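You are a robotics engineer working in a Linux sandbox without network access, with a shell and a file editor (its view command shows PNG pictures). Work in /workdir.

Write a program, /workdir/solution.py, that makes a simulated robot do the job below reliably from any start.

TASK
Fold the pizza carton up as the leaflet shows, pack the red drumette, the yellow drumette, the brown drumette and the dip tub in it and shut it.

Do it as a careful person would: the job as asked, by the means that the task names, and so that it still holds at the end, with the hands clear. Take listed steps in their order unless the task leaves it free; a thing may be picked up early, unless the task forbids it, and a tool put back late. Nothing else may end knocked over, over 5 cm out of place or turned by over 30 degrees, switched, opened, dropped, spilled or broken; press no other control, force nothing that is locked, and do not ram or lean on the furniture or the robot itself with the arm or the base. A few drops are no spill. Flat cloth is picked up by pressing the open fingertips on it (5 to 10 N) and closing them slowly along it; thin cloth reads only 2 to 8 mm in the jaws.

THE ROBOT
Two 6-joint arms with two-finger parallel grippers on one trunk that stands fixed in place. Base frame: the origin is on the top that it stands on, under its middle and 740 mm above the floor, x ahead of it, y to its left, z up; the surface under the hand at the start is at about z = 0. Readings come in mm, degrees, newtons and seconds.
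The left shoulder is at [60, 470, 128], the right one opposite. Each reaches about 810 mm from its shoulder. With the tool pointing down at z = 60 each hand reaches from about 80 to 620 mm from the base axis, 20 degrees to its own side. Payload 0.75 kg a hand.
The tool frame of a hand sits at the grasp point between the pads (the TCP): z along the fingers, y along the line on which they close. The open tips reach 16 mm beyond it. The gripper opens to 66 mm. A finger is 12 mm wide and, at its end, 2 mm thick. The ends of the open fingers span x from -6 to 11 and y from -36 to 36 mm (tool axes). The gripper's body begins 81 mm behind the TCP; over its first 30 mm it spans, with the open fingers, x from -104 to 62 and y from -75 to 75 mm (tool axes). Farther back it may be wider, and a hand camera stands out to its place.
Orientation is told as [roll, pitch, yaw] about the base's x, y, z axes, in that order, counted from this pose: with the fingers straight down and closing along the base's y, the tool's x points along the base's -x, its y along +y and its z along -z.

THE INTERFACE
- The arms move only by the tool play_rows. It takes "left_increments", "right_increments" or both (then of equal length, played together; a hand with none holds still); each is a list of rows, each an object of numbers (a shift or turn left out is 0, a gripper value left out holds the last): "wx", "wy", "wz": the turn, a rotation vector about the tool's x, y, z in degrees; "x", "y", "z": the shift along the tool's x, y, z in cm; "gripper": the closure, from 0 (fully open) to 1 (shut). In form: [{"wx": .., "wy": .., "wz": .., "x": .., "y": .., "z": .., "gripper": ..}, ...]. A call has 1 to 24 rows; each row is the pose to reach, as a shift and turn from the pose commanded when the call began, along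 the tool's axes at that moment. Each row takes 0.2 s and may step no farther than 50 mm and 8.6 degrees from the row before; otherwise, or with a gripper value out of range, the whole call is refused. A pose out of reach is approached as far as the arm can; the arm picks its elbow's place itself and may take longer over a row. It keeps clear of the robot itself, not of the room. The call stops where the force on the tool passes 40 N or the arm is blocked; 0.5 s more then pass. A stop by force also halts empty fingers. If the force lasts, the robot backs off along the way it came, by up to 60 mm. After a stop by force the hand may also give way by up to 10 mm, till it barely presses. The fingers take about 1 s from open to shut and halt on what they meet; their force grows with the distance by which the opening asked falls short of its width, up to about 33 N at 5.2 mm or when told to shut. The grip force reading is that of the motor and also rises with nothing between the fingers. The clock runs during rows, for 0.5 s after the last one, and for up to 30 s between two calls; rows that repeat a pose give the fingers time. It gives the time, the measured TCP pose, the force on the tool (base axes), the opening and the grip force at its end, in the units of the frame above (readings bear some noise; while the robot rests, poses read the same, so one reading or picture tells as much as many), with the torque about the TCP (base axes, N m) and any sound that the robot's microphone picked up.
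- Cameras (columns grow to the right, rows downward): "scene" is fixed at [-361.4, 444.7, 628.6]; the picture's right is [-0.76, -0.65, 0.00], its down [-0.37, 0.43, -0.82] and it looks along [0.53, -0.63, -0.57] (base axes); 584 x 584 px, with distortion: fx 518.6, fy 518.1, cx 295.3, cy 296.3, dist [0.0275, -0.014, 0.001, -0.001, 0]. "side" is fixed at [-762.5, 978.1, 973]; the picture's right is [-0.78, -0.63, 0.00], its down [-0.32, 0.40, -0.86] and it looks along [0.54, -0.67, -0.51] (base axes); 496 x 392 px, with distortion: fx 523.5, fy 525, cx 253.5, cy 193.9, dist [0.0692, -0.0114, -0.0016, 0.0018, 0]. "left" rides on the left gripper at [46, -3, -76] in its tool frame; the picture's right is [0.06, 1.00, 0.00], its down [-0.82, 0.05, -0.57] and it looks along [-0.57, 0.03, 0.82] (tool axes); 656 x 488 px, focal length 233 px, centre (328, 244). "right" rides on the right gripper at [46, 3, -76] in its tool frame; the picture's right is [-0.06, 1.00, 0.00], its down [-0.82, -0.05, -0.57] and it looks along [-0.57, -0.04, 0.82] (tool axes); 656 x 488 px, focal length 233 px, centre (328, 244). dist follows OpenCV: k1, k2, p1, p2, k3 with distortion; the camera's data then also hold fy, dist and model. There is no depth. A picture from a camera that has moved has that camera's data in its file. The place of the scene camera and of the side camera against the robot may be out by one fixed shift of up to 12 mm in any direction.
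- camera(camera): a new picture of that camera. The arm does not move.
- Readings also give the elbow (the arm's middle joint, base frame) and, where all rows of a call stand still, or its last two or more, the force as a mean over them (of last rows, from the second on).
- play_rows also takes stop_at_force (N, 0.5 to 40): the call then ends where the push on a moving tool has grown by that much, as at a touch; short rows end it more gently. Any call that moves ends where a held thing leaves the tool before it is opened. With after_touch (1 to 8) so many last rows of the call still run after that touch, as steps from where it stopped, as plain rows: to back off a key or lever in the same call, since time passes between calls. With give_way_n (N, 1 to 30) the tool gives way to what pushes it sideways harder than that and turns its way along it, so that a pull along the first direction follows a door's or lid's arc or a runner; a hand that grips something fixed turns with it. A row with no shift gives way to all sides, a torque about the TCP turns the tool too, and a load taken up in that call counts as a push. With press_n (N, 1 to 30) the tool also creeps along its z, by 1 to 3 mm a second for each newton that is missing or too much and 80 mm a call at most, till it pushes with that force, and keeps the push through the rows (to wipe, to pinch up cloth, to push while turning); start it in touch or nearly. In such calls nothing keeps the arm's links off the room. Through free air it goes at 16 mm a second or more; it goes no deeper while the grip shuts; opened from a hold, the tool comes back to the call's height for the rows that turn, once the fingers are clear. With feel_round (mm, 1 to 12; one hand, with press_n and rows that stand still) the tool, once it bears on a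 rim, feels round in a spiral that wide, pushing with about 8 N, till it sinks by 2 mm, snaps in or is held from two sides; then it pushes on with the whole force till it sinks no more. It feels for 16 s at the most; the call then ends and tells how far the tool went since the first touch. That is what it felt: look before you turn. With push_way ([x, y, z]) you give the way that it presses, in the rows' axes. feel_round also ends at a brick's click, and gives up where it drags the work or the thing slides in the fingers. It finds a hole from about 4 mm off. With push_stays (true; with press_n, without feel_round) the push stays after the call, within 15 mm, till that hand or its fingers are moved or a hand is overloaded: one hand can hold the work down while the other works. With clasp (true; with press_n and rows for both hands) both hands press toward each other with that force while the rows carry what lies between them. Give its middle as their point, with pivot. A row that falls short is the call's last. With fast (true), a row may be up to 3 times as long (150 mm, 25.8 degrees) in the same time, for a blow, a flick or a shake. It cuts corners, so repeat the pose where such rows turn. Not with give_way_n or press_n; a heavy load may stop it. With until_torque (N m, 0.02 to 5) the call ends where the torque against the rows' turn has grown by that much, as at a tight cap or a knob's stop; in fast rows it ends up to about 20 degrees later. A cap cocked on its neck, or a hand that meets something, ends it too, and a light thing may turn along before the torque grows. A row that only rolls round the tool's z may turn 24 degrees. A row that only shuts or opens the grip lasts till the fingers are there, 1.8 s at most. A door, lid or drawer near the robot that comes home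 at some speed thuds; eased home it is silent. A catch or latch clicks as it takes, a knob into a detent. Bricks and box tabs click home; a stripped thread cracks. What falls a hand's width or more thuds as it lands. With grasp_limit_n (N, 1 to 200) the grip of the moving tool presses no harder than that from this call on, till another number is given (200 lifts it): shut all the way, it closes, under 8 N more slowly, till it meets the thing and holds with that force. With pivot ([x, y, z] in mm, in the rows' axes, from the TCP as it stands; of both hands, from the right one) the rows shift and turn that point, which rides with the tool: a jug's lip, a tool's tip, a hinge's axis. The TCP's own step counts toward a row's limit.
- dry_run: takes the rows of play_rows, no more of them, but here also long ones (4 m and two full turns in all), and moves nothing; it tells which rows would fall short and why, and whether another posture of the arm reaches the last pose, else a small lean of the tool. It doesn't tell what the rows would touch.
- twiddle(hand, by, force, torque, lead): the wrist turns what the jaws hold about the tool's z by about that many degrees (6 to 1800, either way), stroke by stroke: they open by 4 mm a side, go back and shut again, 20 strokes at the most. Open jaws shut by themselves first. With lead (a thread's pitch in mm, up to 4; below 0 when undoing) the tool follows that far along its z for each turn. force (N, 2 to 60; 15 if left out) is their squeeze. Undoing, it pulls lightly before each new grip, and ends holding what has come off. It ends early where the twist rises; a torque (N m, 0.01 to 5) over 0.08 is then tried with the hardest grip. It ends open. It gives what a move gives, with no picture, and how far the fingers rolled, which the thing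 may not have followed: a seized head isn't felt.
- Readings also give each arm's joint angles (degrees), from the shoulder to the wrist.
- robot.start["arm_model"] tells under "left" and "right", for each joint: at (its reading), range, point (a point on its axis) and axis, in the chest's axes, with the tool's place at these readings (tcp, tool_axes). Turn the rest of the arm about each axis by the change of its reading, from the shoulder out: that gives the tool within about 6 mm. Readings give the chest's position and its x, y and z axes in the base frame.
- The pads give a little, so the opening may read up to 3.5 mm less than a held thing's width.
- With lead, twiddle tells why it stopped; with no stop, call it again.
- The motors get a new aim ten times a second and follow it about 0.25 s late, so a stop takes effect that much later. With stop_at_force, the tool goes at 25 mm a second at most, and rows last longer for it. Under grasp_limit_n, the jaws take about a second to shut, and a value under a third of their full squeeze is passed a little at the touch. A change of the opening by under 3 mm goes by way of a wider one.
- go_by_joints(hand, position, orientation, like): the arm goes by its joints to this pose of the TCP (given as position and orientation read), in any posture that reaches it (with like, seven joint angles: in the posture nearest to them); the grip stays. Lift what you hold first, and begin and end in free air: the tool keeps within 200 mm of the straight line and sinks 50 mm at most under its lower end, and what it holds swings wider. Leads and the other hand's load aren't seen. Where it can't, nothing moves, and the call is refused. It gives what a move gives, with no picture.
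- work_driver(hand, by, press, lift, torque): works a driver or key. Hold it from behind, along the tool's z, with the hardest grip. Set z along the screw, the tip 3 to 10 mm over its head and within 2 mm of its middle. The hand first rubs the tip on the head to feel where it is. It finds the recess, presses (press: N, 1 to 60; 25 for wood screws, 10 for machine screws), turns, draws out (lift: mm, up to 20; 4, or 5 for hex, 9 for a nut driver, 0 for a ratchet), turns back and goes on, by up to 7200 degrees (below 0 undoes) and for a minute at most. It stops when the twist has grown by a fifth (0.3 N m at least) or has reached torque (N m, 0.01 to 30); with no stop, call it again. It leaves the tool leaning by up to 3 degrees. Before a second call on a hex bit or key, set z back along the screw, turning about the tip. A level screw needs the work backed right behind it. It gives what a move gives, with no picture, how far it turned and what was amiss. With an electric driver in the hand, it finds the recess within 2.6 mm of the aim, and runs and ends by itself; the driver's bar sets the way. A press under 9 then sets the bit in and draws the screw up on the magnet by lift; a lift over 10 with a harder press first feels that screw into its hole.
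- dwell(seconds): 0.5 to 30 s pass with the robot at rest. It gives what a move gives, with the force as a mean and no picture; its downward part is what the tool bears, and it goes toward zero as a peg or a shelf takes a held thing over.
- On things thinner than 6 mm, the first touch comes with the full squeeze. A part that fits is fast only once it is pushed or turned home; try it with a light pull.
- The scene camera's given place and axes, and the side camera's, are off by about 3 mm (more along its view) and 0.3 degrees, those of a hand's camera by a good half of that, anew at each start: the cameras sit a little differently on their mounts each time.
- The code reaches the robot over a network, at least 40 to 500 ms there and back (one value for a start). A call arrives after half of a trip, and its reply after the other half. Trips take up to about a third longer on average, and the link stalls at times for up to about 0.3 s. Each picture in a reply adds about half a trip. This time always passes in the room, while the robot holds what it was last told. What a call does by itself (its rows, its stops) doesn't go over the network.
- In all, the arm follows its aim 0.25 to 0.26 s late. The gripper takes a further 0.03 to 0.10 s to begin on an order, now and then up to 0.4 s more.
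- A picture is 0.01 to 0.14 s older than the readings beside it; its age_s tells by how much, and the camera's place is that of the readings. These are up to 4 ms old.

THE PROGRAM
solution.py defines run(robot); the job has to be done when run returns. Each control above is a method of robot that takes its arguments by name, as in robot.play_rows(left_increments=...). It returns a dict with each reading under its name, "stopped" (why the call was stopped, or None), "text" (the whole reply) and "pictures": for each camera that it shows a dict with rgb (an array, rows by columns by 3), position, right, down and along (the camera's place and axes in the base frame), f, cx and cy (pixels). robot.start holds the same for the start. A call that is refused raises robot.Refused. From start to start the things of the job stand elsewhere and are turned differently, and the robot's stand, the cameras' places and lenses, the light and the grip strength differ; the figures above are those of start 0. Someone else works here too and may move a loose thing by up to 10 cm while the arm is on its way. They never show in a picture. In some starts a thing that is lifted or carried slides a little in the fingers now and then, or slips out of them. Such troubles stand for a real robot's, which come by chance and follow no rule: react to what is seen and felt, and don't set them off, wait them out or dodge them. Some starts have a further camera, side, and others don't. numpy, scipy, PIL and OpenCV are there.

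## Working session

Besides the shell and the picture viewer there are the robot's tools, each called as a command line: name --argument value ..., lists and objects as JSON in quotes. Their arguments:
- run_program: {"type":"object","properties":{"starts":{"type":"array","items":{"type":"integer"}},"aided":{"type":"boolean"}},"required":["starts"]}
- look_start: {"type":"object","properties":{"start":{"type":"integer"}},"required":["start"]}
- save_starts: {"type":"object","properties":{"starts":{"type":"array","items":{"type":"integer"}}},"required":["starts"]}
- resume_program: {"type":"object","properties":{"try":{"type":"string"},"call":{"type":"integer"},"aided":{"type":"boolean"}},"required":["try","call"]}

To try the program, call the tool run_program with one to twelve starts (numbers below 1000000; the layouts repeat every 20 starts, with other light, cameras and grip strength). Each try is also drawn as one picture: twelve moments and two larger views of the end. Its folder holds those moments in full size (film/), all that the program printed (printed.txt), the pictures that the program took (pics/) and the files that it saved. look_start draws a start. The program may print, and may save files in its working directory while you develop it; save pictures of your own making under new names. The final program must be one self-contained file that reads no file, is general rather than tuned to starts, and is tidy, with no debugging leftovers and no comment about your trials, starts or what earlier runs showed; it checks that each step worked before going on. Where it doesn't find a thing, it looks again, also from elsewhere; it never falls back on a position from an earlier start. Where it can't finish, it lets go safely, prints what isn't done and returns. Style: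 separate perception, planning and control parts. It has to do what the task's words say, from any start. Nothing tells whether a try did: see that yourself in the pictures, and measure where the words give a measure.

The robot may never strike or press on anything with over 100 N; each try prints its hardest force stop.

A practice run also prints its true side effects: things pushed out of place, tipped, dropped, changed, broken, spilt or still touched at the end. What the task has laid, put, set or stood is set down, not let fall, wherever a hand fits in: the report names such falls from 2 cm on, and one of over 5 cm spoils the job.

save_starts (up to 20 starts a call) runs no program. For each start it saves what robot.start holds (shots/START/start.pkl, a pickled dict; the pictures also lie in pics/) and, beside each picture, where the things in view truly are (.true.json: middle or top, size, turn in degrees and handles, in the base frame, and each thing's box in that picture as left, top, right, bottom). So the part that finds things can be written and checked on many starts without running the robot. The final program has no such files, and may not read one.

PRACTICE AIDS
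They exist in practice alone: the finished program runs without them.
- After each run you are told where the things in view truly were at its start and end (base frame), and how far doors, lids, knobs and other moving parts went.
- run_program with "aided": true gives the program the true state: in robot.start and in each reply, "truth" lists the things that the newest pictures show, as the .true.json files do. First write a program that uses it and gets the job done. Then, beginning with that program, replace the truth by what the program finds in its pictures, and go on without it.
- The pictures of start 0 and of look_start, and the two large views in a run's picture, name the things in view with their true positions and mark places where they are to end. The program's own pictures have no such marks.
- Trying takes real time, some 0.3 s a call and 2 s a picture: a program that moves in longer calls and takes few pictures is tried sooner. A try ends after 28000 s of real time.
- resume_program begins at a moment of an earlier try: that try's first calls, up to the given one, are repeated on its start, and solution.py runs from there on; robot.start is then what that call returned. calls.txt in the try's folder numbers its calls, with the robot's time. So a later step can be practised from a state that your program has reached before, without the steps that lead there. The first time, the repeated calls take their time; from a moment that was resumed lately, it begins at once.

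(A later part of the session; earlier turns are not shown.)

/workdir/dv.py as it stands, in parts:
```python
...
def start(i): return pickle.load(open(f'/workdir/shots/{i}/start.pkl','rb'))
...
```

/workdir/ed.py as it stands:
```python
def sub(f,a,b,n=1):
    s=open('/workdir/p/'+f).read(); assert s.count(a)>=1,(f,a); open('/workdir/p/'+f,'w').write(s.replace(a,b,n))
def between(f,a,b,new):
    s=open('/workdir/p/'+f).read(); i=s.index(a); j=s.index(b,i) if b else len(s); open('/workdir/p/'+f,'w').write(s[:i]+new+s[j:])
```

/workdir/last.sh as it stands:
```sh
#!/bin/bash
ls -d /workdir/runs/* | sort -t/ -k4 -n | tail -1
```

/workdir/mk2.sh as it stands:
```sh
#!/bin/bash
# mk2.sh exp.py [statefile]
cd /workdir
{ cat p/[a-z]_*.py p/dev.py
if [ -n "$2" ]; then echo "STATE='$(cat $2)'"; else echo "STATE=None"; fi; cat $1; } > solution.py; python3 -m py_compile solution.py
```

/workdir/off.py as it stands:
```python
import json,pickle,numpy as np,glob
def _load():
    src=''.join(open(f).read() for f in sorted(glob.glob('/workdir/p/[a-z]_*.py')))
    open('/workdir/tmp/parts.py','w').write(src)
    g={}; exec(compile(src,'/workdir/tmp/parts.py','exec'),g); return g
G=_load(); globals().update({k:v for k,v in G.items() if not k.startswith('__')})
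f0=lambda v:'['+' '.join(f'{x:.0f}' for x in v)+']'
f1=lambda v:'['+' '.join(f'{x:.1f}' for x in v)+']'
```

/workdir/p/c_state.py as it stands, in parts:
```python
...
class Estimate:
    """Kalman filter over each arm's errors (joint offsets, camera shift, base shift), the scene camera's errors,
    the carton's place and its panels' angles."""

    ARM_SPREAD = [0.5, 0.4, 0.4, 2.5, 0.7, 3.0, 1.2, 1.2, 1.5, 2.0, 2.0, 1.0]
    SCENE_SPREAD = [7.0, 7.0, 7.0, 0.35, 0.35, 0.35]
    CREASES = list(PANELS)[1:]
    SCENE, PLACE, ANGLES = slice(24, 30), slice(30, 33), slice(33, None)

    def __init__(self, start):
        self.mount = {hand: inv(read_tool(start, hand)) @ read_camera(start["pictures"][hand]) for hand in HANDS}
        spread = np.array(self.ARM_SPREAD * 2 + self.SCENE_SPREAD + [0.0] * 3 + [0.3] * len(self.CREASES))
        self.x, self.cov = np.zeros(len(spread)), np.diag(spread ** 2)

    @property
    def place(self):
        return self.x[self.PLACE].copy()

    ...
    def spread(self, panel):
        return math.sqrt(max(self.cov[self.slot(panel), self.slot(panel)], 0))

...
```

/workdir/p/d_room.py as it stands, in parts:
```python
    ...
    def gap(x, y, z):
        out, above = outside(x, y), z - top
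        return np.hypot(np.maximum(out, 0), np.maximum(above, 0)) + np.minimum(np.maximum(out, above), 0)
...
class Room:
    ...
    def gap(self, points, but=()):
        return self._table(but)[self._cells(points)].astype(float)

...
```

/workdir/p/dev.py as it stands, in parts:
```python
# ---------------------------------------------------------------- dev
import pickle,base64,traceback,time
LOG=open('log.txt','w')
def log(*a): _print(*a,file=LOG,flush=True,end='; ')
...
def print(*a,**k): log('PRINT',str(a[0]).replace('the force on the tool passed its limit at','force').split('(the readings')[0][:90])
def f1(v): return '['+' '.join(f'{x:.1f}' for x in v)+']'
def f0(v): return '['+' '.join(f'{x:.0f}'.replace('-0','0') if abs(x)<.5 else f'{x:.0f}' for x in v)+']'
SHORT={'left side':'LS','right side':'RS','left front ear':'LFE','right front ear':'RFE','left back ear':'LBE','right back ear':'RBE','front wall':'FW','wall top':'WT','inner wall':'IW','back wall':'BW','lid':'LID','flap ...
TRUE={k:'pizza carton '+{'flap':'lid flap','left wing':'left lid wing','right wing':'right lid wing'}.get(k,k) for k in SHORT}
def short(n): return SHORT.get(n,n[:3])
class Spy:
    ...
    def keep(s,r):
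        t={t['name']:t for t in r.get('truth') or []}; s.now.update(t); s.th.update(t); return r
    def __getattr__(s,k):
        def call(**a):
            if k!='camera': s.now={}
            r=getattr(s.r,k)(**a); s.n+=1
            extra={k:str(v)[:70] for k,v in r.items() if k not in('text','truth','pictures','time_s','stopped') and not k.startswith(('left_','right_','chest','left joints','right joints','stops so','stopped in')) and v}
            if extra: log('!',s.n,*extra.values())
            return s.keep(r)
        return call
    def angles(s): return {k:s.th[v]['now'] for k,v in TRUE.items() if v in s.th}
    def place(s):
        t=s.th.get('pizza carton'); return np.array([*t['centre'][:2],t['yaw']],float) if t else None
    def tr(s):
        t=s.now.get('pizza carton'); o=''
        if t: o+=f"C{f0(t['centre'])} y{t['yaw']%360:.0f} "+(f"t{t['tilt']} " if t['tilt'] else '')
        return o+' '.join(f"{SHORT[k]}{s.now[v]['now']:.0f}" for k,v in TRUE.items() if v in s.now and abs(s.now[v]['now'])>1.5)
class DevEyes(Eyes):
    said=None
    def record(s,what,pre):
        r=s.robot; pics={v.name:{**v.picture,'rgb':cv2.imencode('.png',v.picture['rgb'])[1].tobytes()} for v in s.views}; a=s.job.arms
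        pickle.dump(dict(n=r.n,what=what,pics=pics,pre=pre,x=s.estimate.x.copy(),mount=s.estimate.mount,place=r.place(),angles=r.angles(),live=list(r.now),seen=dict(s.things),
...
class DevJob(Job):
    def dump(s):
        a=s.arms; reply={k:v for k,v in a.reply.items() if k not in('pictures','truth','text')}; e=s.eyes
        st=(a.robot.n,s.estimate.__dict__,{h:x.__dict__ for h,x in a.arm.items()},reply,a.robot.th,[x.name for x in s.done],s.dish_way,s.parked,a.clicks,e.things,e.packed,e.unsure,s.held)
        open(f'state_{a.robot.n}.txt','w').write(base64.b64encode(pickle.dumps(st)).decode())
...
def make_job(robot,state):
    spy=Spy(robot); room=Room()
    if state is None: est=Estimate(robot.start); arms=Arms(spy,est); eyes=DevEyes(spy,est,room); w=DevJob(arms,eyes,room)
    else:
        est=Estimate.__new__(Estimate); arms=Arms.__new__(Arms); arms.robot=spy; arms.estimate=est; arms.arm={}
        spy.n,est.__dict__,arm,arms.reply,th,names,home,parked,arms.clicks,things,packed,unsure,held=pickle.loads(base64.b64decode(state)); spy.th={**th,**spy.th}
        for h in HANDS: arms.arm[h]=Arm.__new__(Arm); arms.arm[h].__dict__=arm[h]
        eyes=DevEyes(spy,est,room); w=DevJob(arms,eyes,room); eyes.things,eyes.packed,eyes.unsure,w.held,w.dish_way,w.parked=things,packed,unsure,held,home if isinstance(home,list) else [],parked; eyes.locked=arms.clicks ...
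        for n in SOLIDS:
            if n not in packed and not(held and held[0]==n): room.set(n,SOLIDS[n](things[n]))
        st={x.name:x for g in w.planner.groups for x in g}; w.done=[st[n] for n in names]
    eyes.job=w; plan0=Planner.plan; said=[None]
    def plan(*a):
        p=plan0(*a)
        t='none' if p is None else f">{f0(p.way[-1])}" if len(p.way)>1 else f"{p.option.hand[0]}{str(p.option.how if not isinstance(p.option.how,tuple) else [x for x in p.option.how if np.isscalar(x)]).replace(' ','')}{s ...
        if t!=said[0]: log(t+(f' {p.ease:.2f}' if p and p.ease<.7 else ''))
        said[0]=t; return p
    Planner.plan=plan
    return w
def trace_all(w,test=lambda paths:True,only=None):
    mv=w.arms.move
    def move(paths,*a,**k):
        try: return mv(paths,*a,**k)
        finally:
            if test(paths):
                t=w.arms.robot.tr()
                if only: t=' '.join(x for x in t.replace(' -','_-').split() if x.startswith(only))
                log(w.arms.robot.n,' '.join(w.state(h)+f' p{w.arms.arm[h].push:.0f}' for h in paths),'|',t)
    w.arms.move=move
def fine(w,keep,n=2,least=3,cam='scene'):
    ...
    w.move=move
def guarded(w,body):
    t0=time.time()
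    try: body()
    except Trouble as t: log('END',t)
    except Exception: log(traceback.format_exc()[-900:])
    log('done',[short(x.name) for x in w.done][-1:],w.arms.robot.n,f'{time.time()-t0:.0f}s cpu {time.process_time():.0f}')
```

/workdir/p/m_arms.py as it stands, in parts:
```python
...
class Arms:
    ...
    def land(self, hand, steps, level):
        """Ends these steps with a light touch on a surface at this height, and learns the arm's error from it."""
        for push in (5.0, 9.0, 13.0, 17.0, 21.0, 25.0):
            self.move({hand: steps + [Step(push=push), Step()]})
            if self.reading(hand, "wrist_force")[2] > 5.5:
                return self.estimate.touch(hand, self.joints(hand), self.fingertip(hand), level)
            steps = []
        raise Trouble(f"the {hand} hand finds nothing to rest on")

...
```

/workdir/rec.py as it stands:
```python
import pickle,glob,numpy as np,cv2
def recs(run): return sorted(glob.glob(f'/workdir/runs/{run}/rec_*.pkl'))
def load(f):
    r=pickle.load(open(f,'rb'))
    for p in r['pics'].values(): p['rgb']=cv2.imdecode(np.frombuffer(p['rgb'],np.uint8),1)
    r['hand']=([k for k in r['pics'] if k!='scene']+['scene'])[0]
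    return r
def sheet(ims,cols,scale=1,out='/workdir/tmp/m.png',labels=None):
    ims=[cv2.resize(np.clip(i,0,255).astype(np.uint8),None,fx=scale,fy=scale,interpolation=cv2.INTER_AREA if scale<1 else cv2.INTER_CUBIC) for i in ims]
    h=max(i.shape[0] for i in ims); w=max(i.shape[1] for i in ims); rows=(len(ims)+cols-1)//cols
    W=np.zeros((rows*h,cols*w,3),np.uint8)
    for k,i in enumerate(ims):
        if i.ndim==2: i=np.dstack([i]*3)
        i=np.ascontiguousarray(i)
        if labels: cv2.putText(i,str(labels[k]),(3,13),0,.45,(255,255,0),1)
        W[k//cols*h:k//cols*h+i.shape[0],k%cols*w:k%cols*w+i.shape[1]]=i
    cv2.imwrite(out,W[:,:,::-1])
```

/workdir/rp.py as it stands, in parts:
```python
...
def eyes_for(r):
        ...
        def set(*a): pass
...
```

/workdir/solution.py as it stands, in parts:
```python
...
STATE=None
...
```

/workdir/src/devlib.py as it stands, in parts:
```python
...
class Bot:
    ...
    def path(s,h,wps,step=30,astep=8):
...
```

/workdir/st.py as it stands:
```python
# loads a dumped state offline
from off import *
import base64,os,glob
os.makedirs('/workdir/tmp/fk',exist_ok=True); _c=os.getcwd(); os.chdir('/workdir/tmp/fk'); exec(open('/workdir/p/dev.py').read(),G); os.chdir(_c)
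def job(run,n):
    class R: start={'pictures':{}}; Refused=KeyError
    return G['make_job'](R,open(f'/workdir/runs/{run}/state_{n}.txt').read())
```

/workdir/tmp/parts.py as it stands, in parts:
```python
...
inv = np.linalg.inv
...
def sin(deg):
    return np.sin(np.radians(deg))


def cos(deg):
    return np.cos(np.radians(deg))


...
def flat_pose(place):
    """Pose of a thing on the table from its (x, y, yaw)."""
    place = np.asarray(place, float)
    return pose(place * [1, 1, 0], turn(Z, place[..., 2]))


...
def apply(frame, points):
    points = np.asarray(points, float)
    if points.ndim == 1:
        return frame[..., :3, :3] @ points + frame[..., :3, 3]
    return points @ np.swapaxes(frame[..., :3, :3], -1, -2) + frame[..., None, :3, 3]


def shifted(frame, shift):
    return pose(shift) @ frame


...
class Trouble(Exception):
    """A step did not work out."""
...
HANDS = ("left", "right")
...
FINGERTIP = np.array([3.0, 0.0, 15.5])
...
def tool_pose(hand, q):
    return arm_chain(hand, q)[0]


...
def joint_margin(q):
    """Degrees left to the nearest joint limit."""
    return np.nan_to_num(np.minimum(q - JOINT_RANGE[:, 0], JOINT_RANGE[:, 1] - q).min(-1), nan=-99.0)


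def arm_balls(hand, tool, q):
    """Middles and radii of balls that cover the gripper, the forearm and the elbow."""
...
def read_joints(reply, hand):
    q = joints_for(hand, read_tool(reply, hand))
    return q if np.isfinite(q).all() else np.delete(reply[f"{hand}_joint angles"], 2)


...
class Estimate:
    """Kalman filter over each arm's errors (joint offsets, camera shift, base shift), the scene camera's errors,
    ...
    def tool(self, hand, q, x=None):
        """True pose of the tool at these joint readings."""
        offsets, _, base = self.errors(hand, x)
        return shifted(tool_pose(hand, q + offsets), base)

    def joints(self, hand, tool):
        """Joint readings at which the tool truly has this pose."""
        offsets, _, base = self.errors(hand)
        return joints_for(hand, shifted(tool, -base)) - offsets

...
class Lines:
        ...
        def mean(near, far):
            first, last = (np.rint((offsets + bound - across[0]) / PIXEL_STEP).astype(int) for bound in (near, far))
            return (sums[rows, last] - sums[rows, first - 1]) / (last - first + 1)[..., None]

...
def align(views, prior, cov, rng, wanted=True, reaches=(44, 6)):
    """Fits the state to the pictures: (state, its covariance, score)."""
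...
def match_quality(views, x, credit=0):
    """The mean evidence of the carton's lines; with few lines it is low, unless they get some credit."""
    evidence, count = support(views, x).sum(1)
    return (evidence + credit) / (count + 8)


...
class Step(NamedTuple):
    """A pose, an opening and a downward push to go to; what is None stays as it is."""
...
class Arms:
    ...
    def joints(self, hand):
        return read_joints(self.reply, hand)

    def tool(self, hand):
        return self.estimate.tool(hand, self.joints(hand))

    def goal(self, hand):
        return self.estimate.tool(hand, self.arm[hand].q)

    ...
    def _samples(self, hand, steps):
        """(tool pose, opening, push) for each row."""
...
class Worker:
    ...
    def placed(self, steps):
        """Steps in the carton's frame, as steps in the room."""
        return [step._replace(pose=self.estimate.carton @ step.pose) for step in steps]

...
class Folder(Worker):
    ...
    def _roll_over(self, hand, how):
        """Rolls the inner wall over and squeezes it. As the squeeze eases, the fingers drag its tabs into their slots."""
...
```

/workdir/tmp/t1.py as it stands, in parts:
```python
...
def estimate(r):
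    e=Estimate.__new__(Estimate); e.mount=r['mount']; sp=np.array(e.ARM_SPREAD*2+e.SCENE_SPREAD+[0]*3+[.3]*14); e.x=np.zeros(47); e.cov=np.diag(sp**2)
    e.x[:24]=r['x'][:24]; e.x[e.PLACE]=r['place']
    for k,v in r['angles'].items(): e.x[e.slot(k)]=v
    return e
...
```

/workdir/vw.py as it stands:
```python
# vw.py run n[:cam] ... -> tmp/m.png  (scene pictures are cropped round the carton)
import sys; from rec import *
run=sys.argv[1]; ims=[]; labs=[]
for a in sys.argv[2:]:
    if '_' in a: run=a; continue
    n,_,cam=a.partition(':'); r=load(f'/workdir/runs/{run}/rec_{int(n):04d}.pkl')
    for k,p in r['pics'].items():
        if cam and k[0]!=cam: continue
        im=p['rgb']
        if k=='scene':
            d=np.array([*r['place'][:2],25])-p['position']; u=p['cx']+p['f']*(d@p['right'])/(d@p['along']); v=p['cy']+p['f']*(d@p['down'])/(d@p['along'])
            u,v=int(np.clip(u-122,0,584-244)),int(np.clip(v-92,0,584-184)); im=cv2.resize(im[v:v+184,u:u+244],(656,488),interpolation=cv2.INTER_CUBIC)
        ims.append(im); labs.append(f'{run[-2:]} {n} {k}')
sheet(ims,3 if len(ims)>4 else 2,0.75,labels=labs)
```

```bash
cd /workdir; cat > tmp/a2.py <<'E'
import sys; sys.path.insert(0,'/workdir')
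from rp import *
import glob,pickle
for run in sys.argv[1:]:
    fs=sorted(glob.glob(f'/workdir/runs/{run}/rec_*.pkl')); last=pickle.load(open(fs[-1],'rb'))
    x=last['x'].copy(); x[:30]*=1; sp=np.array([1,1,1,2,1,2,1.2,1.2,1.5,3,3,2]*2+[5,5,5,.35,.35,.35]+[0]*17); cov=np.diag(sp**2.); Q=[]
    rng=np.random.default_rng(0)
    use=[f for f in fs if (lambda r:r['what']=='check' and 'pizza carton' in r['live'])(pickle.load(open(f,'rb')))]
    for f in use[:6]+use[6::max(1,len(use)//22)]:
        r=load(f); e=eyes_for(r); est=e.estimate
        x[30:33]=r['place']; x[33:]=[r['angles'].get(k,0) for k in est.CREASES]
        cov[30:]=0; cov[:,30:]=0; cov[30:,30:]=np.diag([.6,.6,.3]+[1.]*14)**2
        cov[:24,:24]+=np.diag(([0.04]*6+[0]*3+[.1]*3)*2)**2
        x,cov,_=align(e.views,x,cov,rng); Q.append(match_quality(e.views,x))
    print(run[-2:],'L',f1(x[0:6]),f0(x[6:12]),'R',f1(x[12:18]),f0(x[18:24]),f0(x[24:27]),f1(x[27:30]),f'q{np.mean(Q):.2f} {np.min(Q):.2f}',flush=True)
E
export OMP_NUM_THREADS=1; time (python3 tmp/a2.py 093_start{61,63,64,66,68} & python3 tmp/a2.py 093_start{71,72,75,78,79}; wait)
```

```text
61 L [1.0 0.7 0.1 -4.5 -1.6 -1.5] [-3 0 1 -4 -5 0] R [-0.6 -0.5 0.3 1.2 0.3 -1.7] [0 -2 -0 2 -1 -1] [2 3 -13] [0.3 0.2 0.2] q1.46 1.05
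71 L [-0.4 -0.3 0.1 -0.4 1.9 2.0] [2 -2 -0 2 -2 -1] R [-0.3 -0.2 0.4 1.7 -1.4 -0.9] [-2 1 0 -0 -0 1] [2 9 -13] [0.4 0.3 -0.2] q1.44 0.91
63 L [0.5 -0.1 -0.2 -1.4 0.3 4.6] [3 -1 1 1 -0 -1] R [-0.9 -0.0 0.0 2.1 0.1 -3.0] [-3 2 1 0 1 -1] [0 3 -14] [0.1 -0.0 0.3] q1.47 1.21
72 L [-0.9 -0.3 0.1 3.1 3.1 -2.8] [2 -1 -1 8 2 0] R [-0.6 -0.3 -0.1 2.3 -3.2 -2.9] [-3 -1 2 -13 -5 0] [4 -8 2] [-0.1 -0.3 0.1] q1.41 1.17
64 L [0.3 0.4 -0.2 -0.5 -2.3 1.9] [-0 -0 1 -8 1 2] R [0.0 0.1 0.1 0.3 -0.1 -0.4] [1 -0 0 -2 -1 0] [7 -11 -7] [-0.1 0.4 -0.1] q1.40 0.41
75 L [-0.1 0.2 -0.2 -0.5 3.1 -0.9] [-1 1 -1 7 -3 -1] R [0.3 -0.2 0.2 -1.2 0.6 1.0] [-0 1 4 -0 1 -1] [-3 -8 -6] [0.3 -0.0 -0.1] q1.48 0.24
66 L [-0.3 0.2 -0.0 0.9 -0.2 2.7] [0 -1 3 1 -0 2] R [-0.2 -0.3 -0.2 0.6 1.4 2.1] [1 2 -1 5 -2 -1] [7 8 -9] [0.3 0.4 -0.4] q1.44 0.91
78 L [0.1 0.1 0.2 -0.3 0.4 2.1] [1 1 -0 3 -1 0] R [-0.4 0.5 -0.3 0.4 3.3 -5.4] [1 -1 1 9 -0 -0] [-1 -2 -9] [0.4 -0.1 0.1] q1.40 1.18
68 L [-0.3 0.1 -0.2 0.6 -0.9 0.5] [-2 0 1 -4 -3 -1] R [0.5 -0.1 0.1 -1.6 0.1 1.5] [2 -0 0 1 0 -1] [8 -5 -5] [0.1 0.2 -0.2] q1.34 0.79
79 L [1.3 0.8 -1.5 -3.6 -1.2 1.0] [-2 -0 -2 -12 -2 -4] R [-0.7 -0.1 0.6 1.9 1.1 -0.4] [-3 -1 -1 3 -1 3] [8 -3 -5] [-0.0 0.1 -0.2] q1.40 1.09
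real	0m28.910s
user	0m51.069s
sys	0m1.413s
```

```bash
cd /workdir; sed -i 's/sp=np.array(\[1,1,1,2,1,2,1.2,1.2,1.5,3,3,2\]\*2/sp=np.array([1,1,1,2,2,2,8,8,3,6,6,2]*2/' tmp/a2.py; export OMP_NUM_THREADS=1; (python3 tmp/a2.py 093_start{61,63,64,66,68} >tmp/o1 & python3 tmp/a2.py 093_start{71,72,75,78,79} >tmp/o2; wait); cat tmp/o1 tmp/o2 | sed -E 's/\[[^]]*\] \[[^]]*\] q/q/'; sed -n 1,75p p/b_model.py
```

```text
61 L [0.9 0.5 0.3 -4.4 -1.8 -1.6] [-3 0 1 -5 -5 1] R [-0.6 -0.6 0.4 1.2 0.2 -1.7] [0 -2 -0 2 -1 -1] q1.46 1.06
63 L [0.5 -0.0 -0.3 -1.4 0.3 4.6] [3 -1 1 1 -0 -1] R [-0.9 0.1 0.1 2.1 -0.0 -3.0] [-3 2 0 0 1 0] q1.46 1.23
64 L [-0.0 0.6 -0.3 -0.3 -2.4 1.6] [0 -0 2 -10 1 3] R [-0.2 -0.0 0.2 0.4 -0.1 -0.5] [1 -1 0 -2 -0 -0] q1.39 0.40
66 L [-0.3 0.3 -0.1 1.0 -0.2 2.7] [0 -1 3 1 -0 2] R [-0.1 -0.3 -0.2 0.7 1.6 2.2] [0 2 -0 7 -2 -1] q1.44 0.92
68 L [-0.2 0.3 -0.2 0.6 -1.1 0.6] [-2 1 1 -3 -2 -1] R [0.4 -0.1 0.2 -1.6 -0.0 1.5] [2 -1 0 0 1 -0] q1.33 0.77
71 L [-0.2 -0.2 0.0 -0.4 1.9 2.2] [2 -2 -1 3 -2 -0] R [-0.3 -0.2 0.3 1.7 -1.3 -0.8] [-2 1 1 -0 -0 1] q1.43 0.92
72 L [-0.7 -0.0 -0.1 3.2 3.2 -2.6] [2 -1 -2 10 3 1] R [-0.7 -0.4 0.0 2.2 -3.4 -3.0] [-2 -1 2 -14 -4 1] q1.42 1.16
75 L [-0.1 0.1 0.0 -0.5 3.1 -1.1] [-1 0 -1 7 -3 -0] R [0.3 -0.3 0.2 -1.2 0.8 1.0] [0 2 5 -1 2 -1] q1.47 0.23
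78 L [-0.0 0.0 0.3 -0.3 0.3 2.0] [1 1 -1 2 -2 -0] R [0.0 0.3 -0.3 0.4 3.4 -5.0] [1 -1 2 11 -1 -0] q1.40 1.14
79 L [1.2 0.8 -1.5 -3.6 -1.2 0.9] [-2 -1 -1 -12 -2 -4] R [-0.7 -0.0 0.4 1.8 1.2 -0.3] [-3 -1 0 3 -2 3] q1.40 1.06
# ======================================================================================
# Models: the arms
# ======================================================================================

HANDS = ("left", "right")
OTHER = {"left": "right", "right": "left"}
MIRROR = {"left": -1.0, "right": 1.0}
SHOULDER = {"left": np.array([60, 470, 127.9]), "right": np.array([60, -470, 127.9])}
UPPER_ARM, FOREARM, HAND_LENGTH, ELBOW_KINK = 305.9, 300.0, 199.7, 11.31
JOINT_RANGE = np.array([[-175, 175], [-104, 70], [19, 178], [-175, 175], [8, 126], [-175, 175.0]])
WRIST_TO_TOOL = turn(Y, 90)
TOOL_DOWN = np.diag([-1.0, 1.0, -1.0])
FULL_OPENING = 66.0
FINGERTIP = np.array([3.0, 0.0, 15.5])

# Balls (x, y, z, radius in the tool frame) that cover the gripper, the open fingers first.
FINGER_BALLS = 4
GRIPPER_BALLS = np.array([
    [3, -34, 8, 8], [3, 34, 8, 8], [0, -40, -32, 22], [0, 40, -32, 22],
    [-20, -64, -86, 14], [-20, 64, -86, 14], [16, -64, -86, 14], [16, 64, -86, 14],
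    [0, -36, -75, 28], [0, 36, -75, 28], [52, 0, -82, 14], [-82, 0, -120, 34], [-8, 0, -120, 40],
    [0, 0, -160, 38], [0, 0, -200, 38]], float)


def arm_chain(hand, q):
    """Tool pose, and a point on and the direction of each joint's axis."""
    side, shoulder, q = MIRROR[hand], SHOULDER[hand], np.moveaxis(q, -1, 0)
    waist = turn(Z, side * q[0])
    elbow = shoulder + waist @ turn(Y, q[1] + ELBOW_KINK) @ (UPPER_ARM * Z)
    fore = waist @ turn(Y, q[1] + q[2] - 90)
    wrist = elbow + fore @ (FOREARM * X)
    rolled = fore @ turn(X, side * q[3])
    pitched = rolled @ turn(Y, q[4])
    end = pitched @ turn(X, side * q[5])
    tool = pose(wrist + end @ (HAND_LENGTH * X), end @ WRIST_TO_TOOL)
    axes = [side * Z, waist[..., 1], waist[..., 1], side * fore[..., 0], rolled[..., 1], side * pitched[..., 0]]
    return tool, [shoulder, shoulder, elbow, wrist, wrist, wrist], axes


def tool_pose(hand, q):
    return arm_chain(hand, q)[0]


def joints_for(hand, tool):
    """Joint angles (elbow up) for any array of tool poses; NaN where out of reach."""
    side = MIRROR[hand]
    end = tool[..., :3, :3] @ WRIST_TO_TOOL.T
    wrist = tool[..., :3, 3] - end[..., 0] * HAND_LENGTH - SHOULDER[hand]
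    waist = atan2(wrist[..., 1], wrist[..., 0])
    out, height, span = np.hypot(wrist[..., 0], wrist[..., 1]), wrist[..., 2], norm(wrist, axis=-1)
    bend = (UPPER_ARM ** 2 + span ** 2 - FOREARM ** 2) / (2 * UPPER_ARM * span)
    upper = atan2(out, height) - np.degrees(np.arccos(np.where(np.abs(bend) <= 1, bend, np.nan)))
    slope = atan2(UPPER_ARM * cos(upper) - height, out - UPPER_ARM * sin(upper))
    m = np.swapaxes(turn(Z, waist) @ turn(Y, slope), -1, -2) @ end
    return np.stack([side * waist, upper - ELBOW_KINK, slope + 90 - upper + ELBOW_KINK,
                     side * atan2(m[..., 1, 0], -m[..., 2, 0]), np.degrees(np.arccos(np.clip(m[..., 0, 0], -1, 1))),
                     side * atan2(m[..., 0, 1], m[..., 0, 2])], -1)


def joint_margin(q):
    """Degrees left to the nearest joint limit."""
    return np.nan_to_num(np.minimum(q - JOINT_RANGE[:, 0], JOINT_RANGE[:, 1] - q).min(-1), nan=-99.0)


def arm_balls(hand, tool, q):
    """Middles and radii of balls that cover the gripper, the forearm and the elbow."""
    heading, upper = MIRROR[hand] * q[..., 0], q[..., 1] + ELBOW_KINK
    elbow = SHOULDER[hand] + UPPER_ARM * np.stack([cos(heading) * sin(upper), sin(heading) * sin(upper), cos(upper)], -1)
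    gripper = apply(tool, GRIPPER_BALLS[:, :3])
    wrist = gripper[..., -1:, :]
    forearm = wrist + (elbow[..., None, :] - wrist) * np.array([0.2, 0.4, 0.6, 0.8, 1.0])[:, None]
    return np.concatenate([gripper, forearm], -2), np.r_[GRIPPER_BALLS[:, 3], np.full(5, 36.0)]


def joint_lag(hand, q, way):
```

```bash
cd /workdir; cat > tmp/a3.py <<'E'
import sys,re; sys.path.insert(0,'/workdir')
from rp import *
import pickle
rows=[]
for line in open('tmp/o1').read().splitlines()+open('tmp/o2').read().splitlines():
    n=int(line[:2]); v=[np.array(list(map(float,g.split()))) for g in re.findall(r'\[([^]]*)\]',line)]
    st=pickle.load(open(f'shots/{n%20}/start.pkl','rb')); o=''
    for i,h in enumerate(HANDS):
        q=read_joints(st,h); d=(tool_pose(h,q+v[2*i])-tool_pose(h,q))[:3,3]; b=v[2*i+1][3:]
        o+=f" {h[0]} at{f0(st[h+'_position'])} d{f0(d)} sum{f0(d+b)}"; rows.append(np.r_[v[2*i],v[2*i+1],d,d+b])
    print(n,o)
rows=np.array(rows); print(np.sqrt((rows**2).mean(0)).round(1))
E
python3 tmp/a3.py
```

```text
61  l at[334 118 205] d[10 0 -5] sum[5 -5 -4] r at[366 -203 207] d[-2 -2 2] sum[-0 -3 1]
63  l at[290 -6 204] d[-0 0 2] sum[1 0 1] r at[302 -290 331] d[-1 2 -1] sum[-1 3 -1]
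64  l at[337 109 245] d[7 -8 -3] sum[-3 -7 -0] r at[376 -183 207] d[-0 -0 -1] sum[-2 -0 -1]
66  l at[302 186 293] d[0 -2 -1] sum[1 -2 1] r at[282 -66 270] d[-4 -5 4] sum[3 -7 3]
68  l at[290 -11 204] d[2 -4 -2] sum[-1 -6 -3] r at[291 -301 337] d[1 -3 -0] sum[1 -2 -0]
71  l at[349 60 206] d[-1 7 2] sum[2 5 2] r at[316 -327 251] d[1 5 -0] sum[1 5 1]
72  l at[289 14 205] d[-9 8 1] sum[1 11 2] r at[300 -292 319] d[6 9 3] sum[-8 5 4]
75  l at[379 177 207] d[-6 9 -0] sum[1 6 -0] r at[334 -116 241] d[-1 -4 1] sum[-2 -2 0]
78  l at[328 133 229] d[-0 2 -2] sum[2 0 -2] r at[311 -169 207] d[-8 -7 -0] sum[3 -8 -0]
79  l at[334 252 279] d[11 -3 3] sum[-1 -5 -1] r at[289 -23 228] d[-2 -4 -2] sum[1 -6 1]
[0.5 0.3 0.4 1.8 1.8 2.3 1.8 1.3 1.7 6.4 2.1 1.5 5.2 5.1 2.1 2.6 5.2 1.7]
```

```bash
cd /workdir; cat > tmp/a4.py <<'E'
import sys,re; sys.path.insert(0,'/workdir')
from rp import *
import pickle,glob
TRUE={}
for line in open('tmp/o1').read().splitlines()+open('tmp/o2').read().splitlines():
    v=[np.array(list(map(float,g.split()))) for g in re.findall(r'\[([^]]*)\]',line)]; TRUE[int(line[:2])]=np.concatenate(v)
def rel(r,x,xt):
    h=next(k for k in r['pics'] if k in HANDS); est=Estimate.__new__(Estimate); est.x=x
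    return apply(inv(flat_pose(x[30:33]))@est.tool(h,r['q'][h],x),FINGERTIP)-apply(inv(flat_pose(r['place']))@est.tool(h,r['q'][h],xt),FINGERTIP)
if __name__=='__main__':
  for n,xt in TRUE.items():
    E={}
    for f in sorted(glob.glob(f'/workdir/runs/093_start{n}/rec_*.pkl')):
        r=pickle.load(open(f,'rb'))
        if r['what']=='check' and 'pizza carton' in r['live'] and set(r['pics'])&set(HANDS): E[r['n']]=rel(r,r['x'],xt)
    A=np.array(list(E.values())); print(n,'rms',f1(np.sqrt((A**2).mean(0))),'med',f1(np.median(np.abs(A),0)),{k:f1(E[k]) for k in {63:[266,271],66:[620,629],72:[263,268],75:[224,622,631],68:[686]}.get(n,[]) if k in E})
E
python3 tmp/a4.py
```

```text
61 rms [1.3 1.4 1.0] med [0.9 1.0 0.5] {}
63 rms [1.0 1.5 0.6] med [0.6 0.8 0.4] {266: '[-0.6 -2.1 0.3]', 271: '[1.0 -0.1 0.4]'}
64 rms [1.3 1.1 1.5] med [0.8 0.7 1.3] {}
66 rms [1.9 2.7 1.5] med [0.7 0.8 1.1] {620: '[-0.8 -0.7 -1.5]', 629: '[-1.6 -0.8 -2.1]'}
68 rms [1.5 2.8 1.3] med [1.1 1.0 1.0] {686: '[0.8 2.2 -4.4]'}
71 rms [1.4 1.4 0.8] med [0.8 1.1 0.5] {}
72 rms [7.0 6.8 1.3] med [1.5 1.8 0.8] {263: '[-1.8 0.1 -1.5]', 268: '[-0.4 -0.4 -0.2]'}
75 rms [1.4 1.5 1.4] med [1.0 0.9 1.2] {224: '[0.7 -1.6 -1.8]', 622: '[-0.2 -0.1 -1.6]', 631: '[-1.0 1.2 0.3]'}
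78 rms [1.3 1.3 1.9] med [0.9 0.8 1.3] {}
79 rms [1.5 1.3 1.4] med [0.9 0.9 0.8] {}
```

```bash
cd /workdir; sed -n 1,75p p/d_room.py; cat > tmp/a5.py <<'E'
import sys; sys.path.insert(0,'/workdir')
from st import *
for run,n,how in (('72',268,(1,1)),('72',293,(-1,1)),('72',322,(1,1)),('72',346,(-1,1)),('75',224,(-1,1)),('75',251,(-1,1)),('78',214,(-1,1)),('63',271,(1,1)),('64',210,(1,1))):
    w=job('093_start'+run,n); A=w.arms
    rows=A._samples('left',w.placed(G['front_roll'](w.angles,*how))[:7]); o=arm_balls('right',A.goal('right'),A.arm['right'].q); out=[]
    for i,(t,_,_) in enumerate(rows):
        q=w.estimate.joints('left',t); m,r=arm_balls('left',t,q); d=G['cdist'](m,o[0])-r[:,None]-o[1]; g=w.room.gap(m)-r
        out.append((d.min(),*np.unravel_index(d.argmin(),d.shape),g.min(),g.argmin(),(m[4:,2]-r[4:]).min(),joint_margin(q),i+1))
    out=np.array(out); a=out[out[:,0].argmin()]; b=out[out[:,3].argmin()]
    print(run,n,f0(w.estimate.place),len(rows),'apart',f0(a[[0,1,2,7]]),'room',f0(b[[3,4,7]]),'floor',out[:,5].min().round(),'margin',out[:,6].min().round())
E
python3 tmp/a5.py
```

```text
# ======================================================================================
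# Planning: room for the carton and the arms
# ======================================================================================
# A solid is a function of x, y and z that gives the distance from it.


def upright(outside, top):
    def gap(x, y, z):
        out, above = outside(x, y), z - top
        return np.hypot(np.maximum(out, 0), np.maximum(above, 0)) + np.minimum(np.maximum(out, above), 0)
    return gap


def post(middle, radius, top):
    return upright(lambda x, y: np.hypot(x - middle[0], y - middle[1]) - radius, top)


def block(place, size):
    def outside(x, y):
        x, y = x - place[0], y - place[1]
        along = np.abs(x * cos(place[2]) + y * sin(place[2])) - size[0] / 2
        across = np.abs(y * cos(place[2]) - x * sin(place[2])) - size[1] / 2
        return np.hypot(np.maximum(along, 0), np.maximum(across, 0)) + np.minimum(np.maximum(along, across), 0)
    return upright(outside, size[2])


def leaflet_solid(leaflet):
    """A block whose face slopes back, along its y, from its foot to its ridge."""
    box, (_, depth, height) = block(place_of(leaflet), LEAFLET_SIZE), LEAFLET_SIZE
    normal = leaflet[:3, :3] @ [0, -height, depth / 2 + LEAFLET_RIDGE] / np.hypot(depth / 2 + LEAFLET_RIDGE, height)
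    foot = apply(leaflet, [0, -depth / 2, 0])
    return lambda x, y, z: np.maximum(box(x, y, z), normal[0] * x + normal[1] * y + normal[2] * z - normal @ foot)


def dish_solid(dish):
    """The dish, as high as the drumettes in it."""
    return block(place_of(dish), (125, 200, 34))


SOLIDS = {"leaflet": leaflet_solid, "dish": dish_solid, TUB: lambda tub: post(tub[:2, 3], 27, 34)}
TRUNK = [post((0, 0), 52, 45), post((0, 0), 36, 100), post((0, 0), 20, 900)]
ARM_FEET = [solid for at in SHOULDER.values()
            for solid in (post(at, 108, 75), post(at, 62, 170), block((-50, at[1], 0), (190, 204, 75)))]
TABLE_EDGE = -45.0
JOINT_SWEEP = np.array([1, 1, 1, 1 / 3, 1 / 3, 1 / 3])  # how much room a joint's turn takes
AT_EASE = {"joint": 12.0, "reach": 22.0, "gap": 16.0, "apart": 28.0}


def ball_gap(a, b, in_step=False):
    """Least gap between two rows of sets of balls: between any two sets, or between those that go together."""
    (middles_a, radii_a), (middles_b, radii_b) = a, b
    if in_step:
        return min(ball_gap((one, radii_a), (other, radii_b)) for one, other in zip(middles_a, middles_b))
    apart = cdist(middles_a.reshape(-1, 3), middles_b.reshape(-1, 3)).reshape(-1, len(radii_a), middles_b.size // 3)
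    return ((apart.min(0) - radii_a[:, None]).min(0).reshape(-1, len(radii_b)) - radii_b).min()


class Room:
    """The things on the table that the carton and the arms have to keep clear of, as tables of distances."""

    LOW, CELL, CELLS = np.array([-400, -820, 0]), 5.0, np.array([261, 321, 66])

    def __init__(self):
        self.things, self._joined = {}, {}
        self.set("robot", *TRUNK, *ARM_FEET)
        self.things["robot"][:2] = 99  # flat card slides under the robot's feet

    def set(self, name, *solids):
        """Puts a thing into the room; without solids, takes it out."""
        x, y, z = (low + self.CELL * np.arange(count) for low, count in zip(self.LOW, self.CELLS))
        table = np.full((len(z), len(x), len(y)), 99, np.int8)
        for solid, layers in itertools.product(solids, np.array_split(np.arange(len(z)), 11)):
            table[layers] = np.clip(np.rint(solid(x[:, None], y, z[layers, None, None])), -99, table[layers])
        self.things[name], self._joined = table, {}
72 268 [192 -161 140] 29 apart [67 3 5 25] room [16 0 5] floor 68.0 margin 12.0
72 293 [178 -148 138] 25 apart [120 2 5 21] room [10 7 21] floor 68.0 margin 6.0
72 322 [162 -141 140] 26 apart [56 7 5 26] room [-19 4 22] floor 69.0 margin 11.0
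72 346 [154 -133 140] 26 apart [97 6 5 26] room [-14 7 21] floor 67.0 margin 10.0
75 224 [117 -8 84] 29 apart [98 2 6 25] room [13 3 5] floor 68.0 margin 19.0
75 251 [120 -1 83] 26 apart [97 2 6 22] room [32 3 5] floor 68.0 margin 20.0
78 214 [119 -9 89] 30 apart [98 2 6 26] room [12 3 5] floor 68.0 margin 17.0
63 271 [236 -160 130] 28 apart [71 3 5 24] room [11 0 5] floor 68.0 margin 12.0
64 210 [237 -72 150] 29 apart [69 3 5 25] room [21 11 28] floor 68.0 margin 10.0
```

```bash
cd /workdir; grep -i -E "stop|block|force" runs/093_start72/printed.txt runs/093_start75/printed.txt | head -5 | cut -c1-300; sed -n 269,272p runs/093_start72/calls.txt; sed -n 225,228p runs/093_start75/calls.txt; python3 vw.py 093_start72 268 093_start75 224
```

```text
269 612.3 s play_rows
270 614.3 s play_rows
271 618.6 s play_rows
272 620.6 s play_rows
225 418.8 s play_rows
226 420.6 s play_rows
227 426.1 s play_rows
228 427.9 s play_rows
```

View /workdir/tmp/m.png

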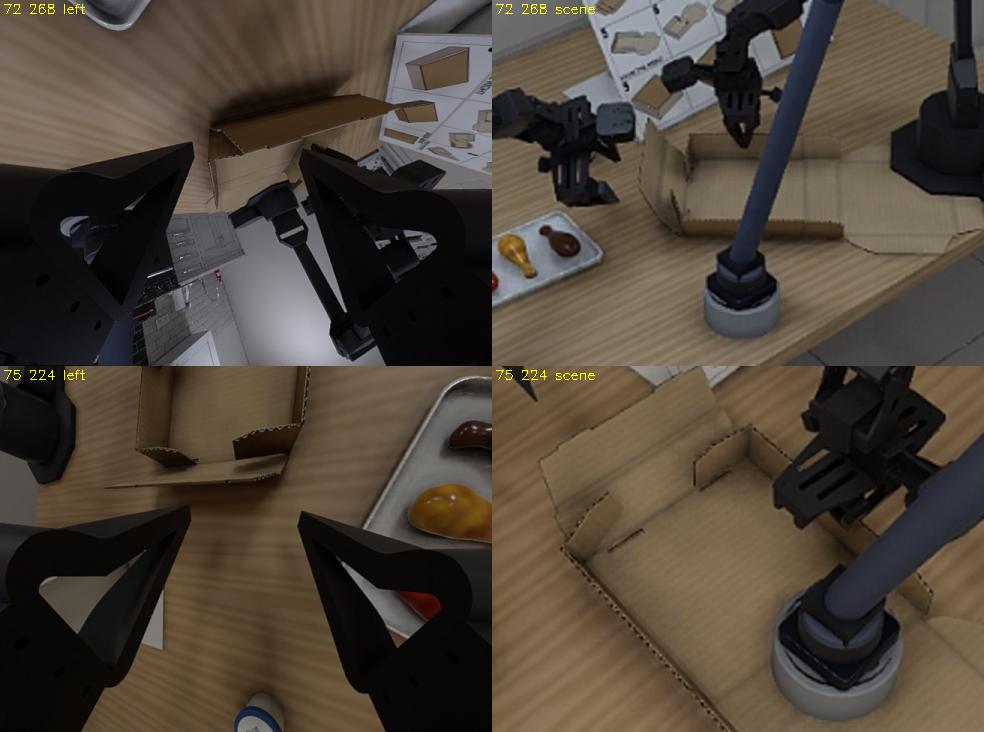

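```bash
cd /workdir
python3 - <<'E'
from ed import *
sub('c_state.py',"    ARM_SPREAD = [0.5, 0.4, 0.4, 2.5, 0.7, 3.0, 1.2, 1.2, 1.5, 2.0, 2.0, 1.0]\n",
"    ARM_SPREAD = [0.5, 0.4, 0.4, 2.2, 1.8, 2.7, 1.7, 1.3, 1.6, 2.3, 2.0, 1.2]\n    SHIFT_PER_PITCH = 3.2  # an error in the wrist's pitch turns the tool more than it moves it\n")
sub('c_state.py',"""        self.x, self.cov = np.zeros(len(spread)), np.diag(spread ** 2)
""","""        root = np.diag(spread)
        root[[9, 21], [4, 16]] = self.SHIFT_PER_PITCH * spread[4]
        self.x, self.cov = np.zeros(len(spread)), root @ root.T
""")
sub('m_arms.py',"""        for push in (5.0, 9.0, 13.0, 17.0, 21.0, 25.0):
""","""        for push in (5.0, 9.0, 13.0) + (15.0,) * 8:
""")
sub('m_arms.py',"""            steps = []
        raise Trouble(f"the {hand} hand finds""","""            steps = [Step(shifted(self.goal(hand), -Z))] * (push > 9)
        raise Trouble(f"the {hand} hand finds""")
sub('dev.py',"""            return s.keep(r)
        return call
""","""            s.keep(r)
            if k=='play_rows' and s.job: s.trace(r,a)
            return r
        return call
    job=None
    def trace(s,r,a):
        w=s.job; e=w.estimate; t=s.now.get('pizza carton'); Ci=inv(e.carton); f=sys._getframe(); who=[]
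        while f:
            if f.f_code.co_name not in('trace','call','_call','_play','move','<lambda>'): who.append(f.f_code.co_name)
            f=f.f_back
        H={h:dict(tip=apply(Ci@e.tool(h,read_joints(r,h)),FINGERTIP),goal=apply(Ci@w.arms.goal(h),FINGERTIP),F=Ci[:3,:3]@r[h+'_wrist_force'],o=r[h+'_opening'],g=r[h+'_gripper_force'],p=w.arms.arm[h].push,moved=h+'_increments' in a,q=read_joints(r,h)) for h in HANDS}
        pickle.dump(dict(n=s.n,who=who[:2],H=H,stopped=r['stopped'],est=e.place,place=s.place() if t else None,tilt=t and t['tilt'],angles={SHORT[k]:s.now[v]['now'] for k,v in TRUE.items() if v in s.now}),TRACE); TRACE.flush()
""")
sub('dev.py',"import pickle,base64,traceback,time\n","import pickle,base64,traceback,time,sys\nTRACE=open('trace.pkl','wb')\n")
between('dev.py',"def trace_all","def guarded","""def fine(w,n=1,least=3):
    mv=w.move
    def move(h,steps,**k):
        if len(steps)<least: return mv(h,steps,**k)
        for i in range(0,len(steps),n): mv(h,steps[i:i+n],**k)
    w.move=move
""")
E
cat > tr.py <<'E'
# tr.py run lo hi keys [b]
import sys,pickle,glob,numpy as np
def f0(v): return '['+' '.join(str(int(round(x))) for x in v)+']'
def trace(run):
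    f=open(sorted(glob.glob(f'/workdir/runs/{run}*/trace.pkl'))[-1],'rb')
    while True:
        try: yield pickle.load(f)
        except Exception: return
def line(t,keys,both=False):
    o=f"{t['n']} {t['who'][0][:6]} "
    for h,d in t['H'].items():
        if d['moved']: o+=f"{h[0].upper()}{f0(d['tip'])} e{f0(d['tip']-d['goal'])} F{f0(d['F'])} o{d['o']:.0f}"+(f" p{d['p']:.0f} " if d['p'] else ' ')
        elif both: o+=f"{h[0]}F{f0(d['F'])} "
    if t['place'] is not None:
        d=t['place']-t['est']; d[2]=(d[2]+180)%360-180; a=np.radians(t['est'][2]); d[:2]=d[0]*np.cos(a)+d[1]*np.sin(a),d[1]*np.cos(a)-d[0]*np.sin(a)
        o+='C'+f0(d)+(f" t{t['tilt']:.0f}" if t['tilt'] and t['tilt']>1 else '')+' '
    return o+' '.join(f"{k}{t['angles'][k]:.0f}" for k in keys if k in t['angles'])+(' STOP' if t['stopped'] else '')
if __name__=='__main__':
    for t in trace(sys.argv[1]):
        if int(sys.argv[2])<=t['n']<=int(sys.argv[3]) and t['who'][0]!='follow': print(line(t,sys.argv[4].split(','),len(sys.argv)>5))
E
cat > exp/r1.py <<'E'
def run(robot):
    w=make_job(robot,STATE); fine(w)
    guarded(w,lambda:w._roll_over('left',(-1,1)))
E
./mk2.sh exp/r1.py runs/093_start75/state_224.txt
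```

```text
(no output)
```

resume_program --try "093_start75" --call 224 --aided true

```text
start 75: the program ran to its end; ended at 436 s after 16 calls; force stops 1, the hardest at 43 N; side effects: wing box inner is still touched; wing box right front ear is still touched; wing box left side is still touched; picture: runs/094_start75/film.png
truly, at the start (base frame, mm): pizza carton middle [120.0, -146.0, 2.0], turned 179.0 degrees; red drumette middle [356.0, 182.0, 18.0], turned -121.0 degrees; pizza carton inside top [120.0, -148.0, 3.0], turned 179.0 degrees; yellow drumette middle [301.0, 210.0, 19.0], turned 61.0 degrees; brown drumette middle [246.0, 237.0, 18.0], turned -113.0 degrees; dip tub middle [334.0, -21.0, 17.0], turned 69.0 degrees; oblong dish middle [301.0, 210.0, 6.0], turned -117.0 degrees; pizza carton left front ear middle [237.0, -35.0, 2.0], turned to -0.0 degrees (shut 90.0, open 0.0); pizza carton left side middle [235.0, -148.0, 2.0], turned to 0.0 degrees (shut 90.0, open 0.0); leaflet middle [372.0, -322.0, 133.0], turned -90.0 degrees; pizza carton left back ear middle [233.0, -258.0, 2.0], turned to 0.0 degrees (shut 90.0, open 0.0); pizza carton front wall middle [122.0, -35.0, 2.0], turned to -0.0 degrees (shut 90.0, open 0.0); pizza carton wall top middle [122.0, -8.0, 2.0], turned to -0.0 degrees (shut 90.0, open 0.0); pizza carton inner wall middle [122.0, 19.0, 2.0], turned to 0.0 degrees (shut 90.0, open 0.0); pizza carton back wall middle [118.0, -257.0, 2.0], turned to -0.0 degrees (shut 90.0, open 0.0); pizza carton left lid wing middle [221.0, -367.0, 2.0], turned to 0.0 degrees (shut 90.0, open 0.0)
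truly, at the end (base frame, mm): pizza carton middle [135.0, -22.0, 2.0], turned 73.0 degrees; red drumette middle [356.0, 182.0, 18.0], turned -121.0 degrees; pizza carton inside top [134.0, -22.0, 3.0], turned 73.0 degrees; yellow drumette middle [301.0, 210.0, 19.0], turned 61.0 degrees; brown drumette middle [246.0, 237.0, 18.0], turned -113.0 degrees; dip tub middle [505.0, 48.0, 17.0], turned 130.0 degrees; pizza carton left side middle [109.0, -109.0, 26.0], turned to 91.6 degrees (shut 90.0, open 0.0); pizza carton right front ear middle [235.0, 15.0, 29.0], turned to 87.3 degrees (shut 90.0, open 0.0); pizza carton left back ear middle [3.0, -77.0, 25.0], turned to -0.4 degrees (shut 90.0, open 0.0); pizza carton right side middle [163.0, 68.0, 26.0], turned to 83.6 degrees (shut 90.0, open 0.0); pizza carton inner wall middle [210.0, -45.0, 71.0], turned to 3.4 degrees (shut 90.0, open 0.0); pizza carton wall top middle [227.0, -50.0, 51.0], turned to 52.0 degrees (shut 90.0, open 0.0); pizza carton front wall middle [224.0, -49.0, 25.0], turned to 76.4 degrees (shut 90.0, open 0.0); pizza carton back wall middle [29.0, 10.0, 2.0], turned to 0.2 degrees (shut 90.0, open 0.0); pizza carton left front ear middle [197.0, -106.0, 25.0], turned to 89.2 degrees (shut 90.0, open 0.0); pizza carton right back ear middle [57.0, 100.0, 25.0], turned to -0.9 degrees (shut 90.0, open 0.0)
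truly, parts that move: pizza carton left front ear turns from 90 (shut) to 0 (open) degrees: -0 at the start, -0.3 to 131.3 on the way, 89.2 at the end; pizza carton left side turns from 90 (shut) to 0 (open) degrees: 0 at the start, 0 to 133.4 on the way, 91.6 at the end; pizza carton left back ear turns from 90 (shut) to 0 (open) degrees: 0 at the start, -0.4 to 0.1 on the way, -0.4 at the end; pizza carton front wall turns from 90 (shut) to 0 (open) degrees: -0 at the start, -0.1 to 98.4 on the way, 76.4 at the end; pizza carton wall top turns from 90 (shut) to 0 (open) degrees: -0 at the start, -0 to 75.4 on the way, 52 at the end; pizza carton inner wall turns from 90 (shut) to 0 (open) degrees: 0 at the start, 0 to 12.4 on the way, 3.4 at the end; pizza carton back wall turns from 90 (shut) to 0 (open) degrees: -0 at the start, -0.8 to 1 on the way, 0.2 at the end; pizza carton left lid wing turns from 90 (shut) to 0 (open) degrees: 0 at the start, 0 to 0.2 on the way, 0.2 at the end
```

```bash
cd /workdir; cat $(./last.sh)/log.txt; echo; python3 tr.py 094 0 999 FW,WT,IW,RS,RFE,LS,LFE
```

```text
END stopped in row 2 (left hand): the force on the tool passed its limit at 43 N (the readings are from after the stop); the commanded pose is now the measured one; done ['FW'] 240 34s cpu 2; 
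```

```bash
cd /workdir; python3 - <<'E'
from ed import *
sub('dev.py',"    eyes.job=w;","    eyes.job=spy.job=w;")
E
./mk2.sh exp/r1.py runs/093_start75/state_224.txt
```

```text
(no output)
```

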